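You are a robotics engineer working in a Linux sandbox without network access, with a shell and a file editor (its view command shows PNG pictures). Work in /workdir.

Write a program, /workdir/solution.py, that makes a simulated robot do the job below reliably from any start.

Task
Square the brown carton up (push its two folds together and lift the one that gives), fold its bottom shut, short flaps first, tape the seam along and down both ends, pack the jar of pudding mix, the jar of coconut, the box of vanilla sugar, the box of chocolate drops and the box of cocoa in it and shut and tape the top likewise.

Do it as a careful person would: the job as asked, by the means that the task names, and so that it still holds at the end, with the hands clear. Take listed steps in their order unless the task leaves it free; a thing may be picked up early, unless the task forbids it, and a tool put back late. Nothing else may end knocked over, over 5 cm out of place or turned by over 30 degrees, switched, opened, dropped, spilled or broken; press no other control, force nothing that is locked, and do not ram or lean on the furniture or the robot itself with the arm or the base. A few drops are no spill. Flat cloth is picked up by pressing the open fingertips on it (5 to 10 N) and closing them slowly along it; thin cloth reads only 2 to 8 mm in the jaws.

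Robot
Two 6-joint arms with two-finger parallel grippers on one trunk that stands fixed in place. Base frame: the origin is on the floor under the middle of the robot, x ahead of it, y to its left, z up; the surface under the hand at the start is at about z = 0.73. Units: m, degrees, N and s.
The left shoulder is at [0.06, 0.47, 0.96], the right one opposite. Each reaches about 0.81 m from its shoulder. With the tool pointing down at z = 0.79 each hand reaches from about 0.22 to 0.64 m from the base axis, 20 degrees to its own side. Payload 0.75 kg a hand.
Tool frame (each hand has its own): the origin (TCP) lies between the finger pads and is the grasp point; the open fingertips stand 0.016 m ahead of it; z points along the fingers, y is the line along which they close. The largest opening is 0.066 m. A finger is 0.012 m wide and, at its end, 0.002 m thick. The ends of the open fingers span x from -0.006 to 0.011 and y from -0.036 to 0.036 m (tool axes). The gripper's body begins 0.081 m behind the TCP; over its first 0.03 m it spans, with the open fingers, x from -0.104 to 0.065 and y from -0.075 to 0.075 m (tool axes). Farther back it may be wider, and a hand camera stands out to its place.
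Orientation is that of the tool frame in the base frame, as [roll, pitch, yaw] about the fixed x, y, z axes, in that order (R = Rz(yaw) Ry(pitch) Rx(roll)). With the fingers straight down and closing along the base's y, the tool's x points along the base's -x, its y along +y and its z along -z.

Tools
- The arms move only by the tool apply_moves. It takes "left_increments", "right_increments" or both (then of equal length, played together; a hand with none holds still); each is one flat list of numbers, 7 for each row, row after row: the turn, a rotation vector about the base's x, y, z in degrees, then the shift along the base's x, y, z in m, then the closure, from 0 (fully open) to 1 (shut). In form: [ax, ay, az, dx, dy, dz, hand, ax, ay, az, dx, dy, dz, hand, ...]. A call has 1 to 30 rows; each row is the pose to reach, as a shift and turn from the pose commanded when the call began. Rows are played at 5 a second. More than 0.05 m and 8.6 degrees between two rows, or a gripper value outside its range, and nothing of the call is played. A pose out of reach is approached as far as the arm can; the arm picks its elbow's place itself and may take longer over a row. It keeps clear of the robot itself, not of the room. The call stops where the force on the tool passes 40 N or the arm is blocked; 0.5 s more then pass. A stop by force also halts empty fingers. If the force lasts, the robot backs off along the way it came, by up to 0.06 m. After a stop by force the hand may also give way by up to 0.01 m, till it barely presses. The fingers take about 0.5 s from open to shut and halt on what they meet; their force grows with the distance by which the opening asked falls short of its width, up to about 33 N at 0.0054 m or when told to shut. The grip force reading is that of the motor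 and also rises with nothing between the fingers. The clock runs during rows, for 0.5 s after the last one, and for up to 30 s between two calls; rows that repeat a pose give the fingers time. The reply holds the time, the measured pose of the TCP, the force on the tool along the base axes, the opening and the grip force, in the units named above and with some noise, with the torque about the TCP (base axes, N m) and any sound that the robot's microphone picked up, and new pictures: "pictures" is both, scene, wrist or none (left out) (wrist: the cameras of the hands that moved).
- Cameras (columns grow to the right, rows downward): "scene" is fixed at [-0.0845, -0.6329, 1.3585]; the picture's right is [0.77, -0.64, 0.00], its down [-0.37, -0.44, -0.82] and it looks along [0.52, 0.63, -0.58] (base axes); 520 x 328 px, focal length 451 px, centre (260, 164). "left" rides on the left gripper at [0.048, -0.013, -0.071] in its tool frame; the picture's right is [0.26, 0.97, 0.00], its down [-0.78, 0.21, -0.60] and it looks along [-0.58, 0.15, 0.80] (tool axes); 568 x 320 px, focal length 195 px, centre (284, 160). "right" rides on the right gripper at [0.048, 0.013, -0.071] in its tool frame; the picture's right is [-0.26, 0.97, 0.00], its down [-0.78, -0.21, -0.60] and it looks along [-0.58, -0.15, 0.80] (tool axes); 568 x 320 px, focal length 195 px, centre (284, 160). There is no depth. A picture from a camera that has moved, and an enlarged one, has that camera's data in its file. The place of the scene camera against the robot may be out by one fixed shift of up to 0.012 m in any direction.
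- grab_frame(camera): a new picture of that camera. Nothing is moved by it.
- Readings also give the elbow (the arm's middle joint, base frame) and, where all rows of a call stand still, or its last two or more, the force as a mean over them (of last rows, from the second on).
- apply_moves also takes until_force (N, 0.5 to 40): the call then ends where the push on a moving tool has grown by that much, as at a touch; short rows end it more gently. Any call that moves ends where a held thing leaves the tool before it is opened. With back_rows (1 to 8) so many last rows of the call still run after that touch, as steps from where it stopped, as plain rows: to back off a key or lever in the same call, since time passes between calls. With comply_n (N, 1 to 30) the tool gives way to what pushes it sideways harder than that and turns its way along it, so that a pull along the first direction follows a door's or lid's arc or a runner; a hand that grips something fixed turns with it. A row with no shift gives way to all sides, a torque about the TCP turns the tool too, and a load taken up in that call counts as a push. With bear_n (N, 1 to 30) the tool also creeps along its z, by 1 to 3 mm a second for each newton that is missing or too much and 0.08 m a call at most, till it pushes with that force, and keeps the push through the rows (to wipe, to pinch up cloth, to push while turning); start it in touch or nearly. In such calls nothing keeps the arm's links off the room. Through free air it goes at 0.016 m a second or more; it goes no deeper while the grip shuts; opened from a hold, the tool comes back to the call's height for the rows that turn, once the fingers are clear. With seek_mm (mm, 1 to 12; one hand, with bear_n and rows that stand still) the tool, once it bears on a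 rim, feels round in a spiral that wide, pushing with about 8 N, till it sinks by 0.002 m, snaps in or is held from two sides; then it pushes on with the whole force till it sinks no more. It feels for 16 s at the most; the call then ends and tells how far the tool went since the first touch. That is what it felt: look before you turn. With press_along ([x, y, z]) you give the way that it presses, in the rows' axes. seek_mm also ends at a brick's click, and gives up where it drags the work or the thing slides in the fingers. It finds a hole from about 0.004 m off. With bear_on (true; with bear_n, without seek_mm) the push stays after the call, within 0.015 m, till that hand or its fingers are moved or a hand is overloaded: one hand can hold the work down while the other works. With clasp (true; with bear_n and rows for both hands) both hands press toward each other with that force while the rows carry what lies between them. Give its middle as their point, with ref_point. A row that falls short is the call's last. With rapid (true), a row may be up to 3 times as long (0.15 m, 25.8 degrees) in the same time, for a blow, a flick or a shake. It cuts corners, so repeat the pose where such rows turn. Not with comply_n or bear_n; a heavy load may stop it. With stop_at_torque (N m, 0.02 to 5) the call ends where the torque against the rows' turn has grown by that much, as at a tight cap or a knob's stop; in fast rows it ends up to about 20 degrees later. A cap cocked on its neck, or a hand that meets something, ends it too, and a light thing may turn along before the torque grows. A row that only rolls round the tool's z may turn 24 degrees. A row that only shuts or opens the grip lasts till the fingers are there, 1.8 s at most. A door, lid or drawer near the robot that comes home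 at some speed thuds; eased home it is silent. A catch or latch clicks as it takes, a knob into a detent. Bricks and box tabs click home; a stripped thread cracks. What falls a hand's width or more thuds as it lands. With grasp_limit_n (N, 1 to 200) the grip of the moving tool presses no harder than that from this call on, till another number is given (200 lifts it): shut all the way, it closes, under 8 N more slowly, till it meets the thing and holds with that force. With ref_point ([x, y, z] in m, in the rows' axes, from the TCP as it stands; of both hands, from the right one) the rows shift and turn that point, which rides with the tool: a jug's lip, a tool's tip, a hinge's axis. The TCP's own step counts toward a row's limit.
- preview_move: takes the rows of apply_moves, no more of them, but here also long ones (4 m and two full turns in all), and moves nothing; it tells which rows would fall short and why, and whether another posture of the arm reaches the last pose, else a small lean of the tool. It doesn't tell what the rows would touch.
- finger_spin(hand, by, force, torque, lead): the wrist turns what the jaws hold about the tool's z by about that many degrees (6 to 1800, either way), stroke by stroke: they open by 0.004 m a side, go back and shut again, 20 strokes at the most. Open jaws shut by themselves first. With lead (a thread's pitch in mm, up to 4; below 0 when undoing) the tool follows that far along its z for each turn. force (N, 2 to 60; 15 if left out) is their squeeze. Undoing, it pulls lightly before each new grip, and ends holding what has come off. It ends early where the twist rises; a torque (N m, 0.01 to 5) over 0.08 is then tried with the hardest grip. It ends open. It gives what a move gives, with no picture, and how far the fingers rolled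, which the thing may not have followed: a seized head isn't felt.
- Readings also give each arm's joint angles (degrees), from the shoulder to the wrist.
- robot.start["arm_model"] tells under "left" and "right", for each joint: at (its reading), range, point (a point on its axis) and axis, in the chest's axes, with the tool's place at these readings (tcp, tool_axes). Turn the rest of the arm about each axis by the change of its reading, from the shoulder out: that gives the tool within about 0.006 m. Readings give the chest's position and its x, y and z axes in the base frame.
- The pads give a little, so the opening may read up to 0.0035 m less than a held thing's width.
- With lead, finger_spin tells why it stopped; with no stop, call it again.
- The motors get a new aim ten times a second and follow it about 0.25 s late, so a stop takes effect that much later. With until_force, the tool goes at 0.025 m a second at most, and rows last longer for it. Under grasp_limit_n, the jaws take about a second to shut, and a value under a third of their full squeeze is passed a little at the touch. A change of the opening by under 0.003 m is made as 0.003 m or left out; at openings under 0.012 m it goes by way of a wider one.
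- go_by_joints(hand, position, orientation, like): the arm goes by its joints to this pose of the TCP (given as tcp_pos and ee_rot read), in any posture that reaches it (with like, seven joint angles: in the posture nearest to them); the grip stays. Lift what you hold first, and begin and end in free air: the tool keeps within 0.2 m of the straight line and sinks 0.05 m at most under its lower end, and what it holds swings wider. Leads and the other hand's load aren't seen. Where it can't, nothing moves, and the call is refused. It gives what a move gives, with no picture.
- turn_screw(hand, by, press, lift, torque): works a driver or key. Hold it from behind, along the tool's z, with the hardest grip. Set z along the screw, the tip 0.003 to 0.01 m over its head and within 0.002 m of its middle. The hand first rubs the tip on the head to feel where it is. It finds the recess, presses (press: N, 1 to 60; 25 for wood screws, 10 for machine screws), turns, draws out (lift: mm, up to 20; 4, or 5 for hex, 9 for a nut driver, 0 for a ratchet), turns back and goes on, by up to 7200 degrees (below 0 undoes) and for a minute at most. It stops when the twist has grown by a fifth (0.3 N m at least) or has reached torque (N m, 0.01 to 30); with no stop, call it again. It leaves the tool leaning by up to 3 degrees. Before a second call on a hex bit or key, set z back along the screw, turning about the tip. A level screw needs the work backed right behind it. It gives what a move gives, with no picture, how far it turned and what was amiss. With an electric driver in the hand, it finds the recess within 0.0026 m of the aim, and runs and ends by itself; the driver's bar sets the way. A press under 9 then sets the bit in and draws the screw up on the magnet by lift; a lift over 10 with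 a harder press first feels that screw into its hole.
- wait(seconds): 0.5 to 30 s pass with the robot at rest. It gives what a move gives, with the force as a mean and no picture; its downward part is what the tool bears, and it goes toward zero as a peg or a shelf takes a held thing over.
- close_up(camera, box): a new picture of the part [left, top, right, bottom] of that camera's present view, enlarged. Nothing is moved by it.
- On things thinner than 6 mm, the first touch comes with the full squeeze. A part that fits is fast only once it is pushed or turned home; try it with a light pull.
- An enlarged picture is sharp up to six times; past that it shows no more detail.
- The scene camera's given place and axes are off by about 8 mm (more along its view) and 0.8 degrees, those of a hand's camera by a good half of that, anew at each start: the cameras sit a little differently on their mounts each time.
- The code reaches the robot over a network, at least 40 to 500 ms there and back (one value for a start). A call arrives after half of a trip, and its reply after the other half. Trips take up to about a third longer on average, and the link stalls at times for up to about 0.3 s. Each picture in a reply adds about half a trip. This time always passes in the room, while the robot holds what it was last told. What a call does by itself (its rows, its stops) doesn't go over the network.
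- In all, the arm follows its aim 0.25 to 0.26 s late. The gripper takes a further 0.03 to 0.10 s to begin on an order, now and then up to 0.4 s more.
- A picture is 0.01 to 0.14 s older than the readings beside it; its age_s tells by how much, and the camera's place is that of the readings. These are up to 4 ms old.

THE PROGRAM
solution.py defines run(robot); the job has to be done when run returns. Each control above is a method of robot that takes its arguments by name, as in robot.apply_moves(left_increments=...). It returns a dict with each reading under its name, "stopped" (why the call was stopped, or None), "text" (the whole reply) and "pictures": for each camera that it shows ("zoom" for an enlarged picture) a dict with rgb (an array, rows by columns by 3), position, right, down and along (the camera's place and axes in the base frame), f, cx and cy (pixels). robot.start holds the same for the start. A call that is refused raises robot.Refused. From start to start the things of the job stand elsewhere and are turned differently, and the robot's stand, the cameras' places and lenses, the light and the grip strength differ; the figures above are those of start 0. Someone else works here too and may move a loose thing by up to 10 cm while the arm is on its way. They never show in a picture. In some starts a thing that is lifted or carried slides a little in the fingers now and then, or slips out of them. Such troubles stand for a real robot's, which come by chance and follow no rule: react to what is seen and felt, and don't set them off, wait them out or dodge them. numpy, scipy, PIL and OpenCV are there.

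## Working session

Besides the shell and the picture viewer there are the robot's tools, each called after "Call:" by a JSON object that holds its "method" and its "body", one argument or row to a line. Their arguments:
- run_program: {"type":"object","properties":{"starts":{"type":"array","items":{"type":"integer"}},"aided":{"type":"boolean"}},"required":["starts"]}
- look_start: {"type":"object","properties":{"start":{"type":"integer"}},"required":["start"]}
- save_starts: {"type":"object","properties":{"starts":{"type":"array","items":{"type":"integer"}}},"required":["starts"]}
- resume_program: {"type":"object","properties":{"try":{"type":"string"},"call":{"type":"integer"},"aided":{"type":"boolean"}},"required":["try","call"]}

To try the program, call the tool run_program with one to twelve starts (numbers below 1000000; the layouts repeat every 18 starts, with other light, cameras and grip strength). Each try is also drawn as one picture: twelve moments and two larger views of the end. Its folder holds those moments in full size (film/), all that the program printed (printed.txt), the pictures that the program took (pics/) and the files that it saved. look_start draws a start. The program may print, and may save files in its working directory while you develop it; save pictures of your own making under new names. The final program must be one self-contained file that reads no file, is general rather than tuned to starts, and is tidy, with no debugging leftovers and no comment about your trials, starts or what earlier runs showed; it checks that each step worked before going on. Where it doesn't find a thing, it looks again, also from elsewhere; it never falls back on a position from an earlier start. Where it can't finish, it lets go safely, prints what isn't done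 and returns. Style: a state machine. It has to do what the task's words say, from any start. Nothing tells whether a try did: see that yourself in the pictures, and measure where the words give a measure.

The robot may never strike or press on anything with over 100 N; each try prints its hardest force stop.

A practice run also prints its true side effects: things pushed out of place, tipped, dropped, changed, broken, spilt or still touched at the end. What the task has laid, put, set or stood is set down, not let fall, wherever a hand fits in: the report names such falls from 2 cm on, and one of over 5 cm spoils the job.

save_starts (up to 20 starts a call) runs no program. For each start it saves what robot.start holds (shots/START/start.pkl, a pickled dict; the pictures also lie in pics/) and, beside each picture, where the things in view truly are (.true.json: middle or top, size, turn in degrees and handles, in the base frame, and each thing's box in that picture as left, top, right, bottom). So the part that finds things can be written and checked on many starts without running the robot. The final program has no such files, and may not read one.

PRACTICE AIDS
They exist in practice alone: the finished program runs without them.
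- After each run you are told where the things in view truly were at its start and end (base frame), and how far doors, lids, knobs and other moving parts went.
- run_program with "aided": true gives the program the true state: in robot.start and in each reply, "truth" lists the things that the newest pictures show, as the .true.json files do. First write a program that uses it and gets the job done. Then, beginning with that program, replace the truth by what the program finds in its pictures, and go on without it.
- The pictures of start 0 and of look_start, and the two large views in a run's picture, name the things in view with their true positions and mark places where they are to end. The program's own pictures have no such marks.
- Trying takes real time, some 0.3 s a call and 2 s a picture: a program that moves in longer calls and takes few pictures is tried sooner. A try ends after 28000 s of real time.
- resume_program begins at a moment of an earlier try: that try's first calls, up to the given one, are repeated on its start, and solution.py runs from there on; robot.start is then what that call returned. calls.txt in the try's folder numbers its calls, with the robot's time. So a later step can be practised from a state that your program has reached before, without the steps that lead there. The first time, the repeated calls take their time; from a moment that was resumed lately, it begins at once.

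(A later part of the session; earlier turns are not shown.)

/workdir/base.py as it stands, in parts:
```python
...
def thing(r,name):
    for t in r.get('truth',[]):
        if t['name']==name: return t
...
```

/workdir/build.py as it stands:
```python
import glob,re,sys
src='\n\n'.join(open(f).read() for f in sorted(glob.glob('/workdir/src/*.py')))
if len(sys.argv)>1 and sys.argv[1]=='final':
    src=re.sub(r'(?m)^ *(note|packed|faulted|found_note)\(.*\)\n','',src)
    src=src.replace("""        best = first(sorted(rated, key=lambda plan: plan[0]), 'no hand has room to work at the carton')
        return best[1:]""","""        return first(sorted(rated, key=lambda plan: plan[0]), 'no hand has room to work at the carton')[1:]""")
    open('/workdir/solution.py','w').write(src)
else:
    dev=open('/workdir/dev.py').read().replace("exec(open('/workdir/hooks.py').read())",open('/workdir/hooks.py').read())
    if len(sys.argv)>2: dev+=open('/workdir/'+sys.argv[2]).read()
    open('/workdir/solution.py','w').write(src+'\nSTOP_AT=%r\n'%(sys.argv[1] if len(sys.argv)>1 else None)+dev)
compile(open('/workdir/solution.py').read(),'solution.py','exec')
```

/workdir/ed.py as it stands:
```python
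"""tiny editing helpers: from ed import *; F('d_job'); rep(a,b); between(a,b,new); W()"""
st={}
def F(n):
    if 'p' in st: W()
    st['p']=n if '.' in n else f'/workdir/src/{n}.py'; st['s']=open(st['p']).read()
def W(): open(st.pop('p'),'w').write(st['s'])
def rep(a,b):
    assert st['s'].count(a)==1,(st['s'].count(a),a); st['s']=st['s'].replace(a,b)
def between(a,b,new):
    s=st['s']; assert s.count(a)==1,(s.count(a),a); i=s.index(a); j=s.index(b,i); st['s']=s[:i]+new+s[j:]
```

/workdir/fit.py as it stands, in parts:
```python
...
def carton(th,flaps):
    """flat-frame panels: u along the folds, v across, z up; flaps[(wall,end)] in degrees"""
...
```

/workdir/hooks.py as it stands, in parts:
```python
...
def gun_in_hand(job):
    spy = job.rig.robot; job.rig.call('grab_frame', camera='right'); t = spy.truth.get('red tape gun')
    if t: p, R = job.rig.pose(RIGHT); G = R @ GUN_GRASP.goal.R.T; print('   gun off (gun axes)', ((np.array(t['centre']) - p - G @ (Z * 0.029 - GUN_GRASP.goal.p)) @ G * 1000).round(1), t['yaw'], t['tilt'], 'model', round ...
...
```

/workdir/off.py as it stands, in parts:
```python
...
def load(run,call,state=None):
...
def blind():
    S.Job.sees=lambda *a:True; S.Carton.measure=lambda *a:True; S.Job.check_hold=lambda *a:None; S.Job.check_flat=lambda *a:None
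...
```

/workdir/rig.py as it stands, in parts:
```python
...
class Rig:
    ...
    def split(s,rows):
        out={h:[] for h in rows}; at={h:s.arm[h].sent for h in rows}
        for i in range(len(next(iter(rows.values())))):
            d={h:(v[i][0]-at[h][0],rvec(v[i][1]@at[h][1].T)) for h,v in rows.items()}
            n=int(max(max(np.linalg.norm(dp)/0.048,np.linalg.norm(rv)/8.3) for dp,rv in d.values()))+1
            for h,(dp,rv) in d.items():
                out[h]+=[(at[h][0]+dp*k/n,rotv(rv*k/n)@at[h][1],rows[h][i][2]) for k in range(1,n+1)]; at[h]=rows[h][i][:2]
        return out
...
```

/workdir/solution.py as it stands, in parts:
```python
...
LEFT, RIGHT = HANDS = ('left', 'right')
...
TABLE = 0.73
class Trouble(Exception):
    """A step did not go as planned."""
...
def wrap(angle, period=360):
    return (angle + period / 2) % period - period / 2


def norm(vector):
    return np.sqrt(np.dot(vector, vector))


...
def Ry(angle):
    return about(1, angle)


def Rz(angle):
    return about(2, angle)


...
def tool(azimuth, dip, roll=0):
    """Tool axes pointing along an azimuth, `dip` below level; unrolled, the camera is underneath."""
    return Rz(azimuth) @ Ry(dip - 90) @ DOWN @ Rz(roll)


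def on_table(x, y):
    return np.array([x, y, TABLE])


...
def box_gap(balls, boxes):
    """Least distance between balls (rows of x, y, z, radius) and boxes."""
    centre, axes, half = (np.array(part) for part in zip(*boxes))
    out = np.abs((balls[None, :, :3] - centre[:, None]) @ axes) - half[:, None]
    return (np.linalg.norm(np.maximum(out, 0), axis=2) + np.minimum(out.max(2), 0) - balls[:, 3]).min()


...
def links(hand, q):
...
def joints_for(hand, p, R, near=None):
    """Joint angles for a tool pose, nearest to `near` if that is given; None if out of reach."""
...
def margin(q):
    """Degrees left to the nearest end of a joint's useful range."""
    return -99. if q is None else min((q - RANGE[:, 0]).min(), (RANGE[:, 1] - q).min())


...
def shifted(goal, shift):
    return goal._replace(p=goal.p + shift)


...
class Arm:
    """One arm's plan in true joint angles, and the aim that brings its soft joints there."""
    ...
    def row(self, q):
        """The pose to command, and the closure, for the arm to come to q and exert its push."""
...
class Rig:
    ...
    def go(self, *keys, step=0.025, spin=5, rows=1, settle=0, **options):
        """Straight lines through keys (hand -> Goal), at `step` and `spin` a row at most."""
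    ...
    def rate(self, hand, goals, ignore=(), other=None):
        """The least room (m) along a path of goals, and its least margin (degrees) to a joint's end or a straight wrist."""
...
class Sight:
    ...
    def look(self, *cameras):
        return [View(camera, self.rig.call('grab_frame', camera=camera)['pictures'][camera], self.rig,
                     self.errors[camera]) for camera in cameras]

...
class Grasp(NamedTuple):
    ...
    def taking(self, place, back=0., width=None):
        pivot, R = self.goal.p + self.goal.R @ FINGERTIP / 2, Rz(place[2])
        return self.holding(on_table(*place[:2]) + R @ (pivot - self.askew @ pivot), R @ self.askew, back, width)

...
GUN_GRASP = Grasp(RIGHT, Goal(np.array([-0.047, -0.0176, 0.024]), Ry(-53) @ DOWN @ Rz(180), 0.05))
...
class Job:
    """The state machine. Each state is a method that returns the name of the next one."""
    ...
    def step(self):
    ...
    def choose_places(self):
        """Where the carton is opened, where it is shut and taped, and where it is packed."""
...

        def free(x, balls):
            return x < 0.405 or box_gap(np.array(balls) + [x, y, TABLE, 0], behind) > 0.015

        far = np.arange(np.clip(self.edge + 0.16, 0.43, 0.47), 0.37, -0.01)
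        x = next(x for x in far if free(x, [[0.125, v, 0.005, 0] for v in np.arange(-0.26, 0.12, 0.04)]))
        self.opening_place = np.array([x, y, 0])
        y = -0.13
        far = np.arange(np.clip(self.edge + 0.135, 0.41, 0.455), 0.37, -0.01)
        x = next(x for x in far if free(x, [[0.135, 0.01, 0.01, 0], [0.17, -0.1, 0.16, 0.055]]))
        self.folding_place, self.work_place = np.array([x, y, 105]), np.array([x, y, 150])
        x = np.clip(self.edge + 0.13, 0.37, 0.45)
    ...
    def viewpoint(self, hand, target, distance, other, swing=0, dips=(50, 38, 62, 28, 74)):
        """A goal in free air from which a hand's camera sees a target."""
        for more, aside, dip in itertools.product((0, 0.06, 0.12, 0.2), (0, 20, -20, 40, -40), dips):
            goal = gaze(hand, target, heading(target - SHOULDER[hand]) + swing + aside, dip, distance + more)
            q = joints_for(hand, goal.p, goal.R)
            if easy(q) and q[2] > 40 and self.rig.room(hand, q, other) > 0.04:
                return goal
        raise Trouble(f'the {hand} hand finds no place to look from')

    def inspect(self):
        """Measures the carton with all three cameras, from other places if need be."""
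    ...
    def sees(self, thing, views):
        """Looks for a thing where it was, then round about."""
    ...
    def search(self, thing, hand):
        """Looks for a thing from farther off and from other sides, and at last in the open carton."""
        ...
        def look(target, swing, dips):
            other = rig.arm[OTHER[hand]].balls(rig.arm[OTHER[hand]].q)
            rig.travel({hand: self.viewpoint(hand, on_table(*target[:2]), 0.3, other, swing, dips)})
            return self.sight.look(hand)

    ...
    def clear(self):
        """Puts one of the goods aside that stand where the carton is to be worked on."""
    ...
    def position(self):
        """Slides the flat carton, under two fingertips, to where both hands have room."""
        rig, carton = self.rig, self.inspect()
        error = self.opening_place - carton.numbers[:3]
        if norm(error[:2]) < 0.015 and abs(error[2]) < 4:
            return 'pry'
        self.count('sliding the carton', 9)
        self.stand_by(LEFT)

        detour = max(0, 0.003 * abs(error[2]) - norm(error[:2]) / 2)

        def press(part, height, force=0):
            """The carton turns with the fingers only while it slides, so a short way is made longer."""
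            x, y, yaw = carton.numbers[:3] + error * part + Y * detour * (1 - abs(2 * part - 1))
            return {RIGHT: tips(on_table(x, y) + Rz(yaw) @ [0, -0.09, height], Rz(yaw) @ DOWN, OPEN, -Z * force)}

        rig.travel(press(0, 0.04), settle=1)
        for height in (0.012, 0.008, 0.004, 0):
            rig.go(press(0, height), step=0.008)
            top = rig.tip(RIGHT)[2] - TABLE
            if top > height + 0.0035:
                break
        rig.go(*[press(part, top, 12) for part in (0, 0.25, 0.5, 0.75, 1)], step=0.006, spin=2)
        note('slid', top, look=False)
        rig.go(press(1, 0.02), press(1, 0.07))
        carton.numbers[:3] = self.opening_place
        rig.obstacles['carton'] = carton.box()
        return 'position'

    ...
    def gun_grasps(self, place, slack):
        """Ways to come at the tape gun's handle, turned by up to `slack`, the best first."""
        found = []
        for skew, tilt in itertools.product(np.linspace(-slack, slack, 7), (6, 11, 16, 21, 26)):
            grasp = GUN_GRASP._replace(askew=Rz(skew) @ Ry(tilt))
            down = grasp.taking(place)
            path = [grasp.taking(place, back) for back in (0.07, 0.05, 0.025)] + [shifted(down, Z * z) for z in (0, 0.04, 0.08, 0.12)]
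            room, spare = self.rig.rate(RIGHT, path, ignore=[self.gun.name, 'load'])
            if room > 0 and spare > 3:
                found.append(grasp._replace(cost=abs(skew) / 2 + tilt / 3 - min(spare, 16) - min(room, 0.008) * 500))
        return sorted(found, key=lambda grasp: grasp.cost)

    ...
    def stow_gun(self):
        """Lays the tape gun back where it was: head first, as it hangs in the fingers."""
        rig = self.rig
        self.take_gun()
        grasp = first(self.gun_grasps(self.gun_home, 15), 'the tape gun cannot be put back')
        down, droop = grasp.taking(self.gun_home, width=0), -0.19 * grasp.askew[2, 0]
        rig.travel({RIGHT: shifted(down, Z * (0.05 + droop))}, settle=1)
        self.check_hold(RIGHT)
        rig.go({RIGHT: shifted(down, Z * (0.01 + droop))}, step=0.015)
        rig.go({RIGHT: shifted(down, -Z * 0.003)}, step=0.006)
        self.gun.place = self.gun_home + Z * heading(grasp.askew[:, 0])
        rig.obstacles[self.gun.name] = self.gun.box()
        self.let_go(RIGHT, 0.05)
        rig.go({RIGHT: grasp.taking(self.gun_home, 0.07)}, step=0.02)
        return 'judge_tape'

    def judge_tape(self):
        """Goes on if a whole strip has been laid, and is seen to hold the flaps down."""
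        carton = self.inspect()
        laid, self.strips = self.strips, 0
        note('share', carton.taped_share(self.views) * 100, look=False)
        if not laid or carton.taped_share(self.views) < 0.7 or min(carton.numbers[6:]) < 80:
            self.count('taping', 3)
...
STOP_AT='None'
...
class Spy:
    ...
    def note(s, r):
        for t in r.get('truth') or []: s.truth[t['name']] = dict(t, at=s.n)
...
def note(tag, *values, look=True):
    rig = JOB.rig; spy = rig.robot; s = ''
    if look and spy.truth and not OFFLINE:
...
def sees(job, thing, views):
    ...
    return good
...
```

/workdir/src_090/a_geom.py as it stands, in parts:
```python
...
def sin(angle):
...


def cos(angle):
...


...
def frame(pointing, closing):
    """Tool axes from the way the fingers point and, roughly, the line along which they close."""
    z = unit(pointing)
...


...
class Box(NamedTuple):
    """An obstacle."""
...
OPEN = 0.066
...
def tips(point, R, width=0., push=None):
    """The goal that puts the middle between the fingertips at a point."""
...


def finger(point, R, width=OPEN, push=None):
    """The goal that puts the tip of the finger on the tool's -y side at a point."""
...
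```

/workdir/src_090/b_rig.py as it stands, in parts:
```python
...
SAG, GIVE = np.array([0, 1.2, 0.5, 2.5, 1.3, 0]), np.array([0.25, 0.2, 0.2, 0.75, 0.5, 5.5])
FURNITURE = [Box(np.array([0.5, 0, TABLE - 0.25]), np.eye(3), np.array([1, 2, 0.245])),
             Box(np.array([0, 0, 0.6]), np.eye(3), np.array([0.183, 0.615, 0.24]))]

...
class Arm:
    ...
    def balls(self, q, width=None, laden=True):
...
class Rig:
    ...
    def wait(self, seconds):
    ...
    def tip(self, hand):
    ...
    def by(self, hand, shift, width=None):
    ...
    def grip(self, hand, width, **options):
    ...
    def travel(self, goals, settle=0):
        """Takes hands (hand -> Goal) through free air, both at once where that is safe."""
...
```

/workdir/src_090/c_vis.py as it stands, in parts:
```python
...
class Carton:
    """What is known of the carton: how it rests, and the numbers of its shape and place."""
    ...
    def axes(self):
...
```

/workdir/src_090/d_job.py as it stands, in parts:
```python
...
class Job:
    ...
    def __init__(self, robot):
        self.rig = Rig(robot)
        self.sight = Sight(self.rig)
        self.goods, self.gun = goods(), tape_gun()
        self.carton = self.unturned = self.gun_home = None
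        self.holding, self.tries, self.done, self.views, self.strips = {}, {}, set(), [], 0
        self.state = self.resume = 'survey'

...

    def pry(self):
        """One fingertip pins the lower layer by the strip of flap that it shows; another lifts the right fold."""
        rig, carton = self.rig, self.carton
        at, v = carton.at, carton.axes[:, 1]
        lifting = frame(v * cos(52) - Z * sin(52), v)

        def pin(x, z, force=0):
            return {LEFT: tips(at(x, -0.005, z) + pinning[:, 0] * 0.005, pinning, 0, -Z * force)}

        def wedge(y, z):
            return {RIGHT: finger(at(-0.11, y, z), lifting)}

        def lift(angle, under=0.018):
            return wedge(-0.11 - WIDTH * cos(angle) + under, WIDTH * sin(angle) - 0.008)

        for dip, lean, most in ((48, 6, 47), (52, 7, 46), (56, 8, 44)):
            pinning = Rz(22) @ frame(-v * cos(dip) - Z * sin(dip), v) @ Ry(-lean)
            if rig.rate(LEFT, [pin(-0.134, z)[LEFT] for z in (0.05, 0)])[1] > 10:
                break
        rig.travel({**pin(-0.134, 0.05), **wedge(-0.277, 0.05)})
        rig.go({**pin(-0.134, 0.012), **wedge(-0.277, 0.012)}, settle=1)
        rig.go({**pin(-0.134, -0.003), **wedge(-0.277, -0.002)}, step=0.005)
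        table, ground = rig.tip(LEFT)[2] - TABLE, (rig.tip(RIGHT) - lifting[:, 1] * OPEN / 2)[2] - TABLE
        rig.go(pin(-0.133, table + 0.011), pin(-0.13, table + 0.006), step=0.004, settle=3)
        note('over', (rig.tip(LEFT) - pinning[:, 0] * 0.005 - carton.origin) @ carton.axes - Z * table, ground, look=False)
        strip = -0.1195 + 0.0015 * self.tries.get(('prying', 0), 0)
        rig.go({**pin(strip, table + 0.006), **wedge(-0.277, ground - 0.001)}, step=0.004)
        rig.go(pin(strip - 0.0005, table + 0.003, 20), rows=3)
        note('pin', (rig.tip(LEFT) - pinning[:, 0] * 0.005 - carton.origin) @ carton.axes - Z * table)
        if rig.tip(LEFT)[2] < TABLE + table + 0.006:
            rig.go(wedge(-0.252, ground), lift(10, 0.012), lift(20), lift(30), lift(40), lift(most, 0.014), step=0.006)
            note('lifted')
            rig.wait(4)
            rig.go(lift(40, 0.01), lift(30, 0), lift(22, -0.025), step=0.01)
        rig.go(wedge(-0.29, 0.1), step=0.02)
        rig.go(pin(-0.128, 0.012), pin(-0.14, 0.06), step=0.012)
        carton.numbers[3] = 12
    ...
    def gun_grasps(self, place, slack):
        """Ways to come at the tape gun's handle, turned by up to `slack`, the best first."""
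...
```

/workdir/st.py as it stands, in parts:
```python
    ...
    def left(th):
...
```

```bash
cd /workdir && cat > e2.py <<'EOF'
from ed import *
F('d_job')
rep("""        def free(x, balls):
            return x < 0.405 or box_gap(np.array(balls) + [x, y, TABLE, 0], behind) > 0.015

        far = np.arange(np.clip(self.edge + 0.16, 0.43, 0.47), 0.37, -0.01)
        x = next(x for x in far if free(x, [[0.125, v, 0.005, 0] for v in np.arange(-0.26, 0.12, 0.04)]))
        self.opening_place = np.array([x, y, 0])
        y = -0.13
        far = np.arange(np.clip(self.edge + 0.135, 0.41, 0.455), 0.37, -0.01)
        x = next(x for x in far if free(x, [[0.135, 0.01, 0.01, 0], [0.17, -0.1, 0.16, 0.055]]))
""", """        def short_of_leaflet(most, least, balls):
            free = [x for x in np.arange(most, least, -0.01) if box_gap(np.array(balls) + [x, y, TABLE, 0], behind) > 0.015]
            return max(free, default=least)

        # The hand that pins the carton has to keep off the robot's stand, as judged by the read joint angles.
        q = joints_for(LEFT, on_table(0.29, y), tool(-68, 52))
        self.nearest = 0.402 + (links(LEFT, q).p - links(LEFT, q - self.rig.arm[LEFT].zero).p)[0]
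        x = short_of_leaflet(np.clip(max(self.edge + 0.16, self.nearest + 0.025), 0.43, 0.47), self.nearest + 0.008,
                             [[0.125, v, 0.005, 0] for v in np.arange(-0.26, 0.12, 0.04)])
        self.opening_place = np.array([x, y, 0])
        y = -0.13
        x = short_of_leaflet(np.clip(self.edge + 0.135, 0.41, 0.455), 0.4, [[0.135, 0.01, 0.01, 0], [0.17, -0.1, 0.16, 0.055]])
""")
rep("""        for more, aside, dip in itertools.product((0, 0.06, 0.12, 0.2), (0, 20, -20, 40, -40), dips):
            goal = gaze""", """        options = itertools.product((0, 0.06, 0.12, 0.2), (0, 20, -20, 40, -40, 70, -70, 100, -100), dips)
        for more, aside, dip in sorted(options, key=lambda option: abs(option[1]) > 40):
            goal = gaze""")
rep("""        rig, carton = self.rig, self.inspect()
        error = self.opening_place - carton.numbers[:3]
        if norm(error[:2]) < 0.015 and abs(error[2]) < 4:
            return 'pry'
""", """        rig, carton = self.rig, self.inspect()
        nearest = self.nearest + 0.01 * self.tries.get(('pry', 0), 0)
        self.opening_place[0] = max(self.opening_place[0], nearest + 0.008)
        error = self.opening_place - carton.numbers[:3]
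        if norm(error[:2]) < 0.015 and abs(error[2]) < 4 and carton.numbers[0] > nearest:
            return 'pry'
""")
rep("""        for skew, tilt in itertools.product(np.linspace(-slack, slack, 7), (6, 11, 16, 21, 26)):
            grasp = GUN_GRASP._replace(askew=Rz(skew) @ Ry(tilt))
            down = grasp.taking(place)
            path = [grasp.taking(place, back) for back in (0.07, 0.05, 0.025)] + [shifted(down, Z * z) for z in (0, 0.04, 0.08, 0.12)]
            room, spare = self.rig.rate(RIGHT, path, ignore=[self.gun.name, 'load'])
            if room > 0 and spare > 3:
                found.append(grasp._replace(cost=abs(skew) / 2 + tilt / 3 - min(spare, 16) - min(room, 0.008) * 500))
""", """        for skew, tilt in itertools.product(np.linspace(-slack, slack, 7), (6, 11, 16, 21, 26, 35, 44, 53)):
            grasp, steep = GUN_GRASP._replace(askew=Rz(skew) @ Ry(tilt)), tilt > 26
            path = ([grasp.taking(place, back) for back in (0.07, 0.05, 0.025)]
                    + [shifted(grasp.taking(place), Z * z) for z in np.linspace(0, 0.12 + 0.08 * steep, 4)])
            room, spare = self.rig.rate(RIGHT, path, ignore=[self.gun.name, 'load'])
            if room > 0 and spare > 3:
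                cost = abs(skew) / 2 + tilt / 3 - min(spare, 16) - min(room, 0.008) * 500 + 100 * steep
                found.append(grasp._replace(cost=cost))
""")
rep("""        rig.go({RIGHT: grasp.taking(self.gun_home, 0.07)}, step=0.02)
        return 'judge_tape'
""", """        rig.go({RIGHT: grasp.taking(self.gun_home, 0.07)}, step=0.02)
        if not self.sees(self.gun, self.sight.look(RIGHT)):
            self.search(self.gun, RIGHT)
        astray = self.gun.place - self.gun_home
        note('stowed', astray[:2], astray[2], look=False)
        if norm(astray[:2]) > 0.035 or abs(wrap(astray[2])) > 24:
            raise Trouble('the tape gun is not back in its place')
        return 'judge_tape'
""")
W()
EOF
python e2.py && python build.py None && cat > t80.py <<'EOF'
from off import *
from solution import *
import glob
for r in sorted(glob.glob('runs/08[29]_start*'),key=lambda r:int(r.split('start')[1])%18):
    r=r[5:]; c=[l for l in open(f'runs/{r}/log.txt') if l.startswith('== tell_jars')][0].split()[3]
    job=load(r,int(c)); old=job.opening_place.copy(),job.work_place.copy(); job.choose_places()
    print(r,old[0][:2],job.opening_place[:2],'nearest',round(job.nearest,3),old[1][0],job.work_place[0].round(3))
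EOF
python t80.py 2>&1 | head -30
```

```text
089_start36 [ 0.43  -0.131] [ 0.43  -0.131] nearest 0.403 0.41 0.41
082_start19 [ 0.43 -0.15] [ 0.43 -0.15] nearest 0.402 0.41 0.41
089_start38 [ 0.43 -0.08] [ 0.443 -0.08 ] nearest 0.418 0.41 0.41
082_start21 [ 0.4  -0.15] [ 0.403 -0.15 ] nearest 0.395 0.39999999999999997 0.4
089_start40 [ 0.43 -0.15] [ 0.43 -0.15] nearest 0.402 0.41 0.41
089_start41 [ 0.43  -0.109] [ 0.43  -0.109] nearest 0.401 0.41 0.41
082_start24 [ 0.43  -0.091] [ 0.434 -0.091] nearest 0.409 0.41 0.41
089_start42 [ 0.43  -0.091] [ 0.435 -0.091] nearest 0.41 0.41 0.41
082_start25 [ 0.43 -0.15] [ 0.433 -0.15 ] nearest 0.408 0.41 0.41
089_start43 [ 0.43 -0.15] [ 0.432 -0.15 ] nearest 0.407 0.41 0.41
089_start44 [ 0.43  -0.135] [ 0.43  -0.135] nearest 0.394 0.41 0.41
082_start27 [ 0.43  -0.096] [ 0.43  -0.096] nearest 0.396 0.41 0.41
089_start46 [ 0.43  -0.058] [ 0.439 -0.058] nearest 0.414 0.41 0.41
082_start28 [ 0.43 -0.06] [ 0.439 -0.06 ] nearest 0.414 0.41 0.41
082_start29 [ 0.43  -0.131] [ 0.434 -0.131] nearest 0.409 0.41 0.41
082_start30 [ 0.43 -0.15] [ 0.43 -0.15] nearest 0.393 0.41 0.41
089_start48 [ 0.43 -0.15] [ 0.43 -0.15] nearest 0.392 0.41 0.41
082_start31 [ 0.43 -0.15] [ 0.43 -0.15] nearest 0.402 0.41 0.41
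089_start49 [ 0.43 -0.15] [ 0.43 -0.15] nearest 0.402 0.41 0.41
082_start32 [ 0.43 -0.15] [ 0.43 -0.15] nearest 0.392 0.41 0.41
089_start51 [ 0.43 -0.15] [ 0.434 -0.15 ] nearest 0.409 0.41 0.41
082_start34 [ 0.43  -0.131] [ 0.431 -0.131] nearest 0.406 0.41 0.41
089_start53 [ 0.43 -0.15] [ 0.43 -0.15] nearest 0.4 0.41 0.41
082_start35 [ 0.43 -0.15] [ 0.43 -0.15] nearest 0.401 0.41 0.41
```

```bash
cd /workdir && cat > e2.py <<'EOF'
from ed import *
F('b_rig')
rep("""FURNITURE = [Box(np.array([0.5, 0, TABLE - 0.25]), np.eye(3), np.array([1, 2, 0.245])),
             Box(np.array([0, 0, 0.6]), np.eye(3), np.array([0.183, 0.615, 0.24]))]""",
"""STAND = Box(np.array([0, 0, 0.6]), np.eye(3), np.array([0.183, 0.615, 0.24]))
FURNITURE = [Box(np.array([0.5, 0, TABLE - 0.25]), np.eye(3), np.array([1, 2, 0.245])), STAND]""")
W()
F('d_job')
rep("""        q = joints_for(LEFT, on_table(0.29, y), tool(-68, 52))
        self.nearest = 0.402 + (links(LEFT, q).p - links(LEFT, q - self.rig.arm[LEFT].zero).p)[0]
""", """        left, (pin, _) = self.rig.arm[LEFT], self.pinning(Carton('lying', [0.43, y, 0, 2]))
        q = joints_for(LEFT, *pin(-0.134, 0)[LEFT][:2])
        self.nearest = 0.43 - 0.012 - box_gap(left.balls(q - left.zero, 0), [STAND])
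""")
rep("""    def pry(self):
        \"\"\"One fingertip pins the lower layer by the strip of flap that it shows; another lifts the right fold.\"\"\"
        rig, carton = self.rig, self.carton
        at, v = carton.at, carton.axes[:, 1]
        lifting = frame(v * cos(52) - Z * sin(52), v)

        def pin(x, z, force=0):
            return {LEFT: tips(at(x, -0.005, z) + pinning[:, 0] * 0.005, pinning, 0, -Z * force)}

        def wedge(y, z):
            return {RIGHT: finger(at(-0.11, y, z), lifting)}
""", """    def pinning(self, carton):
        \"\"\"Goals for the left fingertips at the flat carton's near edge, and how far it can be opened beside them.\"\"\"
        def pin(x, z, force=0):
            return {LEFT: tips(carton.at(x, -0.005, z) + R[:, 0] * 0.005, R, 0, -Z * force)}

        for dip, lean, most in ((48, 6, 47), (52, 7, 46), (56, 8, 44)):
            R = Rz(carton.yaw + 22) @ frame(-Y * cos(dip) - Z * sin(dip), Y) @ Ry(-lean)
            if self.rig.rate(LEFT, [pin(-0.134, z)[LEFT] for z in (0.05, 0)])[1] > 10:
                break
        return pin, most

    def pry(self):
        \"\"\"One fingertip pins the lower layer by the strip of flap that it shows; another lifts the right fold.\"\"\"
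        rig, carton = self.rig, self.carton
        pin, most = self.pinning(carton)
        lifting = carton.axes @ frame(Y * cos(52) - Z * sin(52), Y)

        def wedge(y, z):
            return {RIGHT: finger(carton.at(-0.11, y, z), lifting)}
""")
rep("""        for dip, lean, most in ((48, 6, 47), (52, 7, 46), (56, 8, 44)):
            pinning = Rz(22) @ frame(-v * cos(dip) - Z * sin(dip), v) @ Ry(-lean)
            if rig.rate(LEFT, [pin(-0.134, z)[LEFT] for z in (0.05, 0)])[1] > 10:
                break
""", "")
rep("note('over', (rig.tip(LEFT) - pinning[:, 0] * 0.005 - carton.origin)", "note('over', (rig.tip(LEFT) - rig.arm[LEFT].R[:, 0] * 0.005 - carton.origin)")
rep("note('pin', (rig.tip(LEFT) - pinning[:, 0] * 0.005 - carton.origin)", "note('pin', (rig.tip(LEFT) - rig.arm[LEFT].R[:, 0] * 0.005 - carton.origin)")
rep("self.carton = self.unturned = self.gun_home = None", "self.carton = self.unturned = self.gun_home = None")
W()
EOF
python e2.py && python build.py None && sed -i "s#glob.glob('runs/08\[29\]_start\*')#glob.glob('runs/089_start*')+['runs/082_start21','runs/091_start118']#" t80.py && python t80.py 2>&1 | head -30
```

```text
089_start36 [ 0.43  -0.131] [ 0.435 -0.131] nearest 0.41 0.41 0.41
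089_start38 [ 0.43 -0.08] [ 0.447 -0.08 ] nearest 0.422 0.41 0.41
082_start21 [ 0.4  -0.15] [ 0.406 -0.15 ] nearest 0.398 0.39999999999999997 0.4
089_start40 [ 0.43 -0.15] [ 0.432 -0.15 ] nearest 0.407 0.41 0.41
089_start41 [ 0.43  -0.109] [ 0.431 -0.109] nearest 0.406 0.41 0.41
089_start42 [ 0.43  -0.091] [ 0.436 -0.091] nearest 0.411 0.41 0.41
089_start43 [ 0.43 -0.15] [ 0.434 -0.15 ] nearest 0.409 0.41 0.41
089_start44 [ 0.43  -0.135] [ 0.43  -0.135] nearest 0.394 0.41 0.41
089_start46 [ 0.43  -0.058] [ 0.447 -0.058] nearest 0.422 0.41 0.41
091_start118 [ 0.43  -0.059] [ 0.448 -0.059] nearest 0.423 0.41 0.41
089_start48 [ 0.43 -0.15] [ 0.43 -0.15] nearest 0.395 0.41 0.41
089_start49 [ 0.43 -0.15] [ 0.43 -0.15] nearest 0.402 0.41 0.41
089_start51 [ 0.43 -0.15] [ 0.439 -0.15 ] nearest 0.414 0.41 0.41
089_start53 [ 0.43 -0.15] [ 0.43 -0.15] nearest 0.405 0.41 0.41
```

```bash
cd /workdir && cat > t81.py <<'EOF'
from off import *
from solution import *
import io,contextlib
blind(); S.Job.gauge_gun=lambda *a:True; S.Job.pinch=lambda *a:None; S.Job.search=lambda *a:None; S.note=lambda *a,**k:None
T=[]; row=S.Arm.row
def r(a,q):
    out=row(a,q); qq=joints_for(a.hand,out[0],out[1],q)
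    if qq is not None: T.append((box_gap(a.balls(qq,laden=False),[STAND]),a.hand,margin(qq)))
    return out
S.Arm.row=r
for run in sys.argv[1:]:
    res={}
    for l in open(f'runs/{run}/log.txt'):
        if l.startswith('==') and l.split()[1] not in ('survey','END'):
            try: job=load(run,int(l.split()[3]))
            except SystemExit: continue
            job.nearest=0.39; T.clear()
            with contextlib.redirect_stdout(io.StringIO()): job.step()
            if T:
                g=min(T); m=min(t[2] for t in T); k=l.split()[1]; o=res.get(k,(9,'',999))
                res[k]=(min(o[0],g[0]),g[1][0] if g[0]<o[0] else o[1],min(o[2],m))
    print(run,'; '.join(f'{k} {v[0]*1000:.0f}{v[1]} m{v[2]:.0f}' for k,v in res.items() if v[0]<0.012 or v[2]<6))
EOF
timeout 550 python t81.py 089_start46 089_start38 089_start48 089_start44 089_start51 089_start40 2>&1 | head -20
```

```text
089_start46 pry -6l m21; fetch_gun 5r m19
089_start38 recover -5l m16; pry -5l m18; tape 7r m21
089_start48 tape 4r m18
089_start44 fetch_gun 1r m15; tape 7r m21; stow_gun 8r m15
089_start51 pry -1l m8; tape 9r m20
089_start40 pry 10l m9; tape 6r m21
```

```bash
cd /workdir && cat > exp.py <<'EOF'

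DROPS = [(-0.005, -0.045, 35), (0.03, 0.05, -50), (-0.03, 0.0, 0), (0.02, 0.0, 65)]
_check = Job.check_hold
def check_hold(job, hand):
    rig = job.rig
    if job.state == 'stow_gun' and DROPS and sys._getframe(1).f_code.co_name == 'stow_gun':
        d = DROPS.pop(0); place = job.gun_home + d
        for less in (1, 0.7, 0.4):
            gs = job.gun_grasps(job.gun_home + np.multiply(d, [1, 1, less]), 1)
            if gs: break
        g = gs[0]; goal = shifted(g.taking(job.gun_home + np.multiply(d, [1, 1, less]), width=0), Z * (0.035 - 0.19 * g.askew[2, 0]))
        rig.travel({RIGHT: goal}); rig.grip(hand, OPEN); rig.grip(hand, 0); print('DROPPED', d, less, 'tilt', np.degrees(np.arcsin(-g.askew[2, 0])).round())
    _check(job, hand)
Job.check_hold = check_hold
_pick = Job.pick
def pick(job, thing, choose):
    g = _pick(job, thing, choose); print('   picked tilt', np.degrees(np.arcsin(-g.askew[2, 0])).round(), thing.place); gun_in_hand(job); return g
Job.pick = pick
def experiment(job):
    job.step(); job.state = 'stow_gun'; global STOP_AT; STOP_AT = 'judge_tape'
EOF
python build.py None exp.py
```

```text
(no output)
```

Call:
{"method": "run_program", "body": {
  "starts": [1,10,6],
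  "aided": true
}}

```text
start 1: the program ran to its end; ended at 206 s after 138 calls; force stops 0; side effects: tape gun on the floor; picture: runs/093_start1/film.png
truly, at the start (base frame, m): jar of pudding mix middle [0.57, 0.091, 0.763], turned -45.0 degrees; brown carton inside top [0.305, -0.232, 0.808], turned -76.0 degrees; jar of coconut middle [0.331, 0.013, 0.763], turned 103.0 degrees; box of vanilla sugar middle [0.553, -0.076, 0.748], turned 114.0 degrees; box of chocolate drops middle [0.441, 0.024, 0.749], turned -95.0 degrees; box of cocoa middle [0.309, 0.091, 0.761], turned -104.0 degrees; brown carton back wall middle [0.385, -0.367, 0.741], turned to 178.0 degrees (shut 90.0, open 0.0); brown carton back top flap middle [0.471, -0.345, 0.741], turned to 0.0 degrees (shut 90.0, open 0.0); brown carton left wall middle [0.339, -0.187, 0.738], turned to 2.0 degrees (shut 90.0, open 0.0); brown carton back bottom flap middle [0.299, -0.389, 0.741], turned to 0.0 degrees (shut 90.0, open 0.0); brown carton front top flap middle [0.434, -0.199, 0.732], turned to 0.0 degrees (shut 90.0, open 0.0); brown carton left top flap middle [0.421, -0.166, 0.738], turned to 0.0 degrees (shut 90.0, open 0.0); brown carton front bottom flap middle [0.262, -0.243, 0.732], turned to 0.0 degrees (shut 90.0, open 0.0); brown carton left bottom flap middle [0.257, -0.208, 0.738], turned to 0.0 degrees (shut 90.0, open 0.0); carton leaflet middle [0.728, -0.344, 0.863], turned -97.0 degrees
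truly, at the end (base frame, m): jar of pudding mix middle [0.57, 0.091, 0.763], turned -45.0 degrees; brown carton inside top [0.305, -0.232, 0.808], turned -76.0 degrees; jar of coconut middle [0.331, 0.013, 0.763], turned 103.0 degrees; box of vanilla sugar middle [0.553, -0.076, 0.748], turned 114.0 degrees; box of chocolate drops middle [0.441, 0.024, 0.749], turned -95.0 degrees; box of cocoa middle [0.309, 0.091, 0.761], turned -104.0 degrees; brown carton back bottom flap middle [0.299, -0.389, 0.741], turned to 0.0 degrees (shut 90.0, open 0.0); brown carton back wall middle [0.385, -0.367, 0.741], turned to 178.0 degrees (shut 90.0, open 0.0); brown carton back top flap middle [0.471, -0.345, 0.741], turned to 0.0 degrees (shut 90.0, open 0.0); brown carton front bottom flap middle [0.262, -0.243, 0.732], turned to 0.0 degrees (shut 90.0, open 0.0); brown carton left bottom flap middle [0.257, -0.208, 0.738], turned to 0.0 degrees (shut 90.0, open 0.0); brown carton left wall middle [0.339, -0.187, 0.738], turned to 2.0 degrees (shut 90.0, open 0.0); brown carton front top flap middle [0.434, -0.199, 0.732], turned to 0.0 degrees (shut 90.0, open 0.0); brown carton left top flap middle [0.421, -0.166, 0.738], turned to 0.0 degrees (shut 90.0, open 0.0); carton leaflet middle [0.728, -0.344, 0.863], turned -97.0 degrees
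truly, parts that move: brown carton back wall turns from 90 (shut) to 0 (open) degrees: 178 at the start, 178 to 178 on the way, 178 at the end; brown carton back top flap turns from 90 (shut) to 0 (open) degrees: 0 at the start, 0 to 0 on the way, 0 at the end; brown carton left wall turns from 90 (shut) to 0 (open) degrees: 2 at the start, 2 to 2 on the way, 2 at the end; brown carton back bottom flap turns from 90 (shut) to 0 (open) degrees: 0 at the start, 0 to 0 on the way, 0 at the end; brown carton front top flap turns from 90 (shut) to 0 (open) degrees: 0 at the start, 0 to 0 on the way, 0 at the end; brown carton left top flap turns from 90 (shut) to 0 (open) degrees: 0 at the start, 0 to 0 on the way, 0 at the end; brown carton front bottom flap turns from 90 (shut) to 0 (open) degrees: 0 at the start, 0 to 0 on the way, 0 at the end; brown carton left bottom flap turns from 90 (shut) to 0 (open) degrees: 0 at the start, 0 to 0 on the way, 0 at the end

start 10: the program ran to its end; ended at 168 s after 98 calls; force stops 0; side effects: none; picture: runs/093_start10/film.png
truly, at the start (base frame, m): brown carton middle [0.32, -0.133, 0.732], turned -74.0 degrees; jar of pudding mix middle [0.298, 0.097, 0.763], turned -29.0 degrees; brown carton inside top [0.277, -0.145, 0.808], turned -74.0 degrees; jar of coconut middle [0.477, 0.241, 0.763], turned 162.0 degrees; box of vanilla sugar middle [0.518, 0.142, 0.748], turned 174.0 degrees; box of chocolate drops middle [0.368, 0.21, 0.749], turned 81.0 degrees; box of cocoa middle [0.458, 0.059, 0.761], turned 12.0 degrees; brown carton left wall middle [0.31, -0.1, 0.738], turned to 2.0 degrees (shut 90.0, open 0.0); brown carton left top flap middle [0.392, -0.077, 0.738], turned to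 0.0 degrees (shut 90.0, open 0.0); brown carton left bottom flap middle [0.228, -0.122, 0.738], turned to 0.0 degrees (shut 90.0, open 0.0); brown carton front top flap middle [0.405, -0.11, 0.732], turned to 0.0 degrees (shut 90.0, open 0.0); brown carton front bottom flap middle [0.234, -0.157, 0.732], turned to 0.0 degrees (shut 90.0, open 0.0); brown carton back wall middle [0.36, -0.278, 0.741], turned to 178.0 degrees (shut 90.0, open 0.0); brown carton back top flap middle [0.445, -0.254, 0.741], turned to 0.0 degrees (shut 90.0, open 0.0); brown carton back bottom flap middle [0.274, -0.302, 0.741], turned to 0.0 degrees (shut 90.0, open 0.0); red tape gun middle [0.426, -0.463, 0.759], turned 10.0 degrees
truly, at the end (base frame, m): jar of pudding mix middle [0.298, 0.097, 0.763], turned -29.0 degrees; brown carton inside top [0.277, -0.145, 0.808], turned -74.0 degrees; jar of coconut middle [0.477, 0.241, 0.763], turned 162.0 degrees; box of vanilla sugar middle [0.518, 0.142, 0.748], turned 174.0 degrees; box of chocolate drops middle [0.368, 0.21, 0.749], turned 81.0 degrees; box of cocoa middle [0.458, 0.059, 0.761], turned 12.0 degrees; red tape gun middle [0.252, -0.546, 0.771], turned 3.0 degrees; brown carton back bottom flap middle [0.274, -0.302, 0.741], turned to 0.0 degrees (shut 90.0, open 0.0); brown carton back wall middle [0.36, -0.278, 0.741], turned to 178.0 degrees (shut 90.0, open 0.0); brown carton back top flap middle [0.445, -0.254, 0.741], turned to 0.0 degrees (shut 90.0, open 0.0); brown carton front bottom flap middle [0.234, -0.157, 0.732], turned to 0.0 degrees (shut 90.0, open 0.0); brown carton left bottom flap middle [0.228, -0.122, 0.738], turned to 0.0 degrees (shut 90.0, open 0.0); brown carton left wall middle [0.31,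 -0.1, 0.738], turned to 2.0 degrees (shut 90.0, open 0.0); brown carton front top flap middle [0.405, -0.11, 0.732], turned to 0.0 degrees (shut 90.0, open 0.0); brown carton left top flap middle [0.392, -0.077, 0.738], turned to 0.0 degrees (shut 90.0, open 0.0)
truly, parts that move: brown carton left wall turns from 90 (shut) to 0 (open) degrees: 2 at the start, 2 to 2 on the way, 2 at the end; brown carton left top flap turns from 90 (shut) to 0 (open) degrees: 0 at the start, 0 to 0 on the way, 0 at the end; brown carton left bottom flap turns from 90 (shut) to 0 (open) degrees: 0 at the start, 0 to 0 on the way, 0 at the end; brown carton front top flap turns from 90 (shut) to 0 (open) degrees: 0 at the start, 0 to 0 on the way, 0 at the end; brown carton front bottom flap turns from 90 (shut) to 0 (open) degrees: 0 at the start, 0 to 0 on the way, 0 at the end; brown carton back wall turns from 90 (shut) to 0 (open) degrees: 178 at the start, 178 to 178 on the way, 178 at the end; brown carton back top flap turns from 90 (shut) to 0 (open) degrees: 0 at the start, 0 to 0 on the way, 0 at the end; brown carton back bottom flap turns from 90 (shut) to 0 (open) degrees: 0 at the start, 0 to 0 on the way, 0 at the end

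start 6: the program ran to its end; ended at 175 s after 99 calls; force stops 0; side effects: tape gun is still touched; picture: runs/093_start6/film.png
truly, at the start (base frame, m): brown carton middle [0.478, -0.082, 0.732], turned -80.0 degrees; jar of pudding mix middle [0.309, 0.116, 0.763], turned 13.0 degrees; brown carton inside top [0.434, -0.089, 0.808], turned -80.0 degrees; jar of coconut middle [0.399, 0.283, 0.763], turned 140.0 degrees; box of vanilla sugar middle [0.414, 0.16, 0.748], turned -124.0 degrees; box of chocolate drops middle [0.633, 0.156, 0.749], turned 112.0 degrees; box of cocoa middle [0.583, 0.255, 0.761], turned 130.0 degrees; brown carton left bottom flap middle [0.389, -0.062, 0.738], turned to 0.0 degrees (shut 90.0, open 0.0); brown carton front bottom flap middle [0.391, -0.097, 0.732], turned to 0.0 degrees (shut 90.0, open 0.0); brown carton left wall middle [0.472, -0.047, 0.738], turned to 2.0 degrees (shut 90.0, open 0.0); brown carton back bottom flap middle [0.416, -0.245, 0.741], turned to 0.0 degrees (shut 90.0, open 0.0); brown carton back wall middle [0.504, -0.229, 0.741], turned to 178.0 degrees (shut 90.0, open 0.0); brown carton left top flap middle [0.556, -0.033, 0.738], turned to 0.0 degrees (shut 90.0, open 0.0); brown carton front top flap middle [0.566, -0.067, 0.732], turned to 0.0 degrees (shut 90.0, open 0.0)
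truly, at the end (base frame, m): jar of pudding mix middle [0.309, 0.116, 0.763], turned 13.0 degrees; brown carton inside top [0.434, -0.089, 0.808], turned -80.0 degrees; jar of coconut middle [0.399, 0.283, 0.763], turned 140.0 degrees; box of vanilla sugar middle [0.414, 0.16, 0.748], turned -124.0 degrees; box of chocolate drops middle [0.633, 0.156, 0.749], turned 112.0 degrees; box of cocoa middle [0.583, 0.255, 0.761], turned 130.0 degrees; red tape gun middle [0.226, -0.599, 0.748], turned -62.0 degrees; brown carton back bottom flap middle [0.416, -0.245, 0.741], turned to 0.0 degrees (shut 90.0, open 0.0); brown carton back wall middle [0.504, -0.229, 0.741], turned to 178.0 degrees (shut 90.0, open 0.0); brown carton back top flap middle [0.591, -0.214, 0.741], turned to 0.0 degrees (shut 90.0, open 0.0); brown carton front bottom flap middle [0.391, -0.097, 0.732], turned to 0.0 degrees (shut 90.0, open 0.0)
truly, parts that move: brown carton left bottom flap turns from 90 (shut) to 0 (open) degrees: 0 at the start, 0 to 0 on the way, 0 at the end; brown carton front bottom flap turns from 90 (shut) to 0 (open) degrees: 0 at the start, 0 to 0 on the way, 0 at the end; brown carton left wall turns from 90 (shut) to 0 (open) degrees: 2 at the start, 2 to 2 on the way, 2 at the end; brown carton back bottom flap turns from 90 (shut) to 0 (open) degrees: 0 at the start, 0 to 0 on the way, 0 at the end; brown carton back wall turns from 90 (shut) to 0 (open) degrees: 178 at the start, 178 to 178 on the way, 178 at the end; brown carton left top flap turns from 90 (shut) to 0 (open) degrees: 0 at the start, 0 to 0 on the way, 0 at the end; brown carton front top flap turns from 90 (shut) to 0 (open) degrees: 0 at the start, 0 to 0 on the way, 0 at the end; brown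 carton back top flap turns from 90 (shut) to 0 (open) degrees: 0 at the start, 0 to 0 on the way, 0 at the end
```

```bash
cd /workdir && for s in 1 10 6; do echo "--- $s"; sed -n 3,60p runs/093_start$s/log.txt | cut -c1-200 | head -34; done
```

```text
--- 1
   sees #42 tape gun True q 0.65/6 moved [-3.  1. -1.] err [3. 2.] 0.4 tilt 0
   grip #45 21.8 [ 0.8 -0.   0.8] |  | lag [-1.  0. -2.] [1. 1. 0.] F 5 9
   picked tilt 6.0 [ 0.411 -0.638 -4.597]
   gun off (gun axes) [-4.3  0.2  2.3] -1.0 3 model 0 7 fresh 0
DROPPED (-0.005, -0.045, 35) 1 tilt 53.0
stow_gun: the tape gun has slipped from the fingers
== recover call 53 t 102 real 118 cpu 11
   finds #64 tape gun (310, 130, 55) 0.37 [ 0.431 -0.429] 13 | true None None None
recover: the tape gun is not to be seen
== recover call 65 t 114 real 132 cpu 12
== stow_gun call 68 t 117 real 136 cpu 12
   sees #71 tape gun False q 0.00/24 moved [0. 0. 0.] err [234.   9.] 18.4 tilt 69
   finds #78 tape gun (310, 130, 55) 0.37 [ 0.431 -0.429] 13 | true None None None
stow_gun: the tape gun is not to be seen
== recover call 79 t 132 real 153 cpu 14
== stow_gun call 82 t 134 real 156 cpu 14
   sees #85 tape gun False q 0.00/24 moved [0. 0. 0.] err [234.   9.] 18.4 tilt 69
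   finds #92 tape gun (310, 130, 55) 0.37 [ 0.431 -0.429] 13 | true None None None
stow_gun: the tape gun is not to be seen
== recover call 93 t 149 real 173 cpu 15
== stow_gun call 96 t 151 real 176 cpu 15
   sees #99 tape gun False q 0.00/24 moved [0. 0. 0.] err [234.   9.] 18.4 tilt 69
   finds #106 tape gun (310, 130, 55) 0.37 [ 0.432 -0.429] 13 | true None None None
stow_gun: the tape gun is not to be seen
== recover call 107 t 166 real 194 cpu 17
== stow_gun call 110 t 169 real 197 cpu 17
   sees #112 tape gun False q 0.00/24 moved [0. 0. 0.] err [234.   9.] 18.4 tilt 69
   finds #119 tape gun (310, 130, 55) 0.37 [ 0.432 -0.429] 13 | true None None None
stow_gun: the tape gun is not to be seen
== recover call 120 t 183 real 217 cpu 19
== stow_gun call 123 t 186 real 219 cpu 19
   sees #126 tape gun False q 0.00/24 moved [0. 0. 0.] err [234.   9.] 18.4 tilt 69
   finds #133 tape gun (310, 130, 55) 0.37 [ 0.431 -0.429] 13 | true None None None
stow_gun: the tape gun is not to be seen
--- 10
   sees #41 tape gun True q 0.71/6 moved [-2.  0.  0.] err [6. 3.] 0.2 tilt 0
   grip #44 22.1 [1.1 0.  0.6] |  | lag [-2.  0. -0.] [ 1. -1.  0.] F 6 7
   picked tilt 16.0 [ 0.432 -0.46  10.172]
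   gun off (gun axes) [-6.8 -0.8  2.5] 14.0 14 model 14 16 fresh 0
DROPPED (-0.005, -0.045, 35) 0.7 tilt 53.0
stow_gun: the tape gun has slipped from the fingers
== recover call 52 t 108 real 123 cpu 12
   finds #67 tape gun (310, 130, 55) 0.32 [ 0.274 -0.324] -72 | true None None None
recover: the tape gun is not to be seen
== recover call 68 t 131 real 148 cpu 14
== stow_gun call 72 t 135 real 153 cpu 14
stow_gun: the tape gun cannot be grasped
== recover call 73 t 137 real 154 cpu 14
== stow_gun call 77 t 141 real 158 cpu 14
stow_gun: the tape gun cannot be grasped
== recover call 78 t 143 real 159 cpu 14
== stow_gun call 82 t 147 real 164 cpu 14
stow_gun: the tape gun cannot be grasped
== recover call 83 t 149 real 165 cpu 14
== stow_gun call 87 t 153 real 171 cpu 14
stow_gun: the tape gun cannot be grasped
== recover call 88 t 155 real 172 cpu 15
== stow_gun call 92 t 159 real 176 cpu 15
stow_gun: the tape gun cannot be grasped
== finish call 93 t 161 real 177 cpu 15
Not done: squaring the carton up, shutting the bottom, taping the bottom, packing the jar of pudding mix, packing the jar of coconut, packing the box of vanilla sugar, packing the box of chocolate dro
== END None call 98 t 167 real 183 cpu 15
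--- 6
   sees #42 tape gun True q 0.71/6 moved [-2. -3. -0.] err [-1. -4.] 0.1 tilt 0
   grip #45 21.7 [0.6 0.  1.1] |  | lag [-3.  1. -2.] [ 1. -0. -0.] F 6 7
   picked tilt 6.0 [ 0.435 -0.493 26.085]
   gun off (gun axes) [2.4 2.9 0.6] 27.0 7 model 27 7 fresh 0
DROPPED (-0.005, -0.045, 35) 0.4 tilt 53.0
stow_gun: the tape gun has slipped from the fingers
== recover call 53 t 115 real 124 cpu 11
   finds #68 tape gun (310, 130, 55) 0.23 [ 0.544 -0.304] 8 | true None None None
recover: the tape gun is not to be seen
== recover call 69 t 138 real 152 cpu 13
== stow_gun call 73 t 143 real 157 cpu 13
stow_gun: the tape gun cannot be grasped
== recover call 74 t 144 real 158 cpu 13
== stow_gun call 78 t 149 real 164 cpu 13
stow_gun: the tape gun cannot be grasped
== recover call 79 t 150 real 165 cpu 13
== stow_gun call 83 t 155 real 171 cpu 13
stow_gun: the tape gun cannot be grasped
== recover call 84 t 156 real 173 cpu 13
== stow_gun call 88 t 161 real 177 cpu 13
stow_gun: the tape gun cannot be grasped
== recover call 89 t 162 real 179 cpu 14
== stow_gun call 93 t 167 real 185 cpu 14
stow_gun: the tape gun cannot be grasped
== finish call 94 t 168 real 186 cpu 14
Not done: squaring the carton up, shutting the bottom, taping the bottom, packing the jar of pudding mix, packing the jar of coconut, packing the box of vanilla sugar, packing the box of chocolate dro
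== END None call 99 t 175 real 193 cpu 14
```

```bash
cd /workdir && python - <<'EOF'
s=open('exp.py').read()
s=s.replace("""        for less in (1, 0.7, 0.4):
            gs = job.gun_grasps(job.gun_home + np.multiply(d, [1, 1, less]), 1)
            if gs: break
""","""        wall = rig.obstacles.pop('wall')
        for less in (1, 0.7, 0.4, 0, -0.5):
            gs = job.gun_grasps(job.gun_home + np.multiply(d, [1, 1, less]), 1)
            if gs and gs[0].cost < 50: break
""").replace("Z * (0.035 - 0.19","Z * (0.02 - 0.19").replace("rig.grip(hand, 0); print","rig.wait(1); rig.go(rig.by(hand, Z * 0.03)); rig.grip(hand, 0); rig.obstacles['wall'] = wall; print")
s=s.replace("(-0.005, -0.045, 35), (0.03, 0.05, -50), (-0.03, 0.0, 0), (0.02, 0.0, 65)","(-0.005, -0.045, 35), (0.04, 0.0, -50), (-0.04, 0.0, 0), (0.02, -0.03, 60)")
open('exp.py','w').write(s)
EOF
python build.py None exp.py
```

```text
(no output)
```

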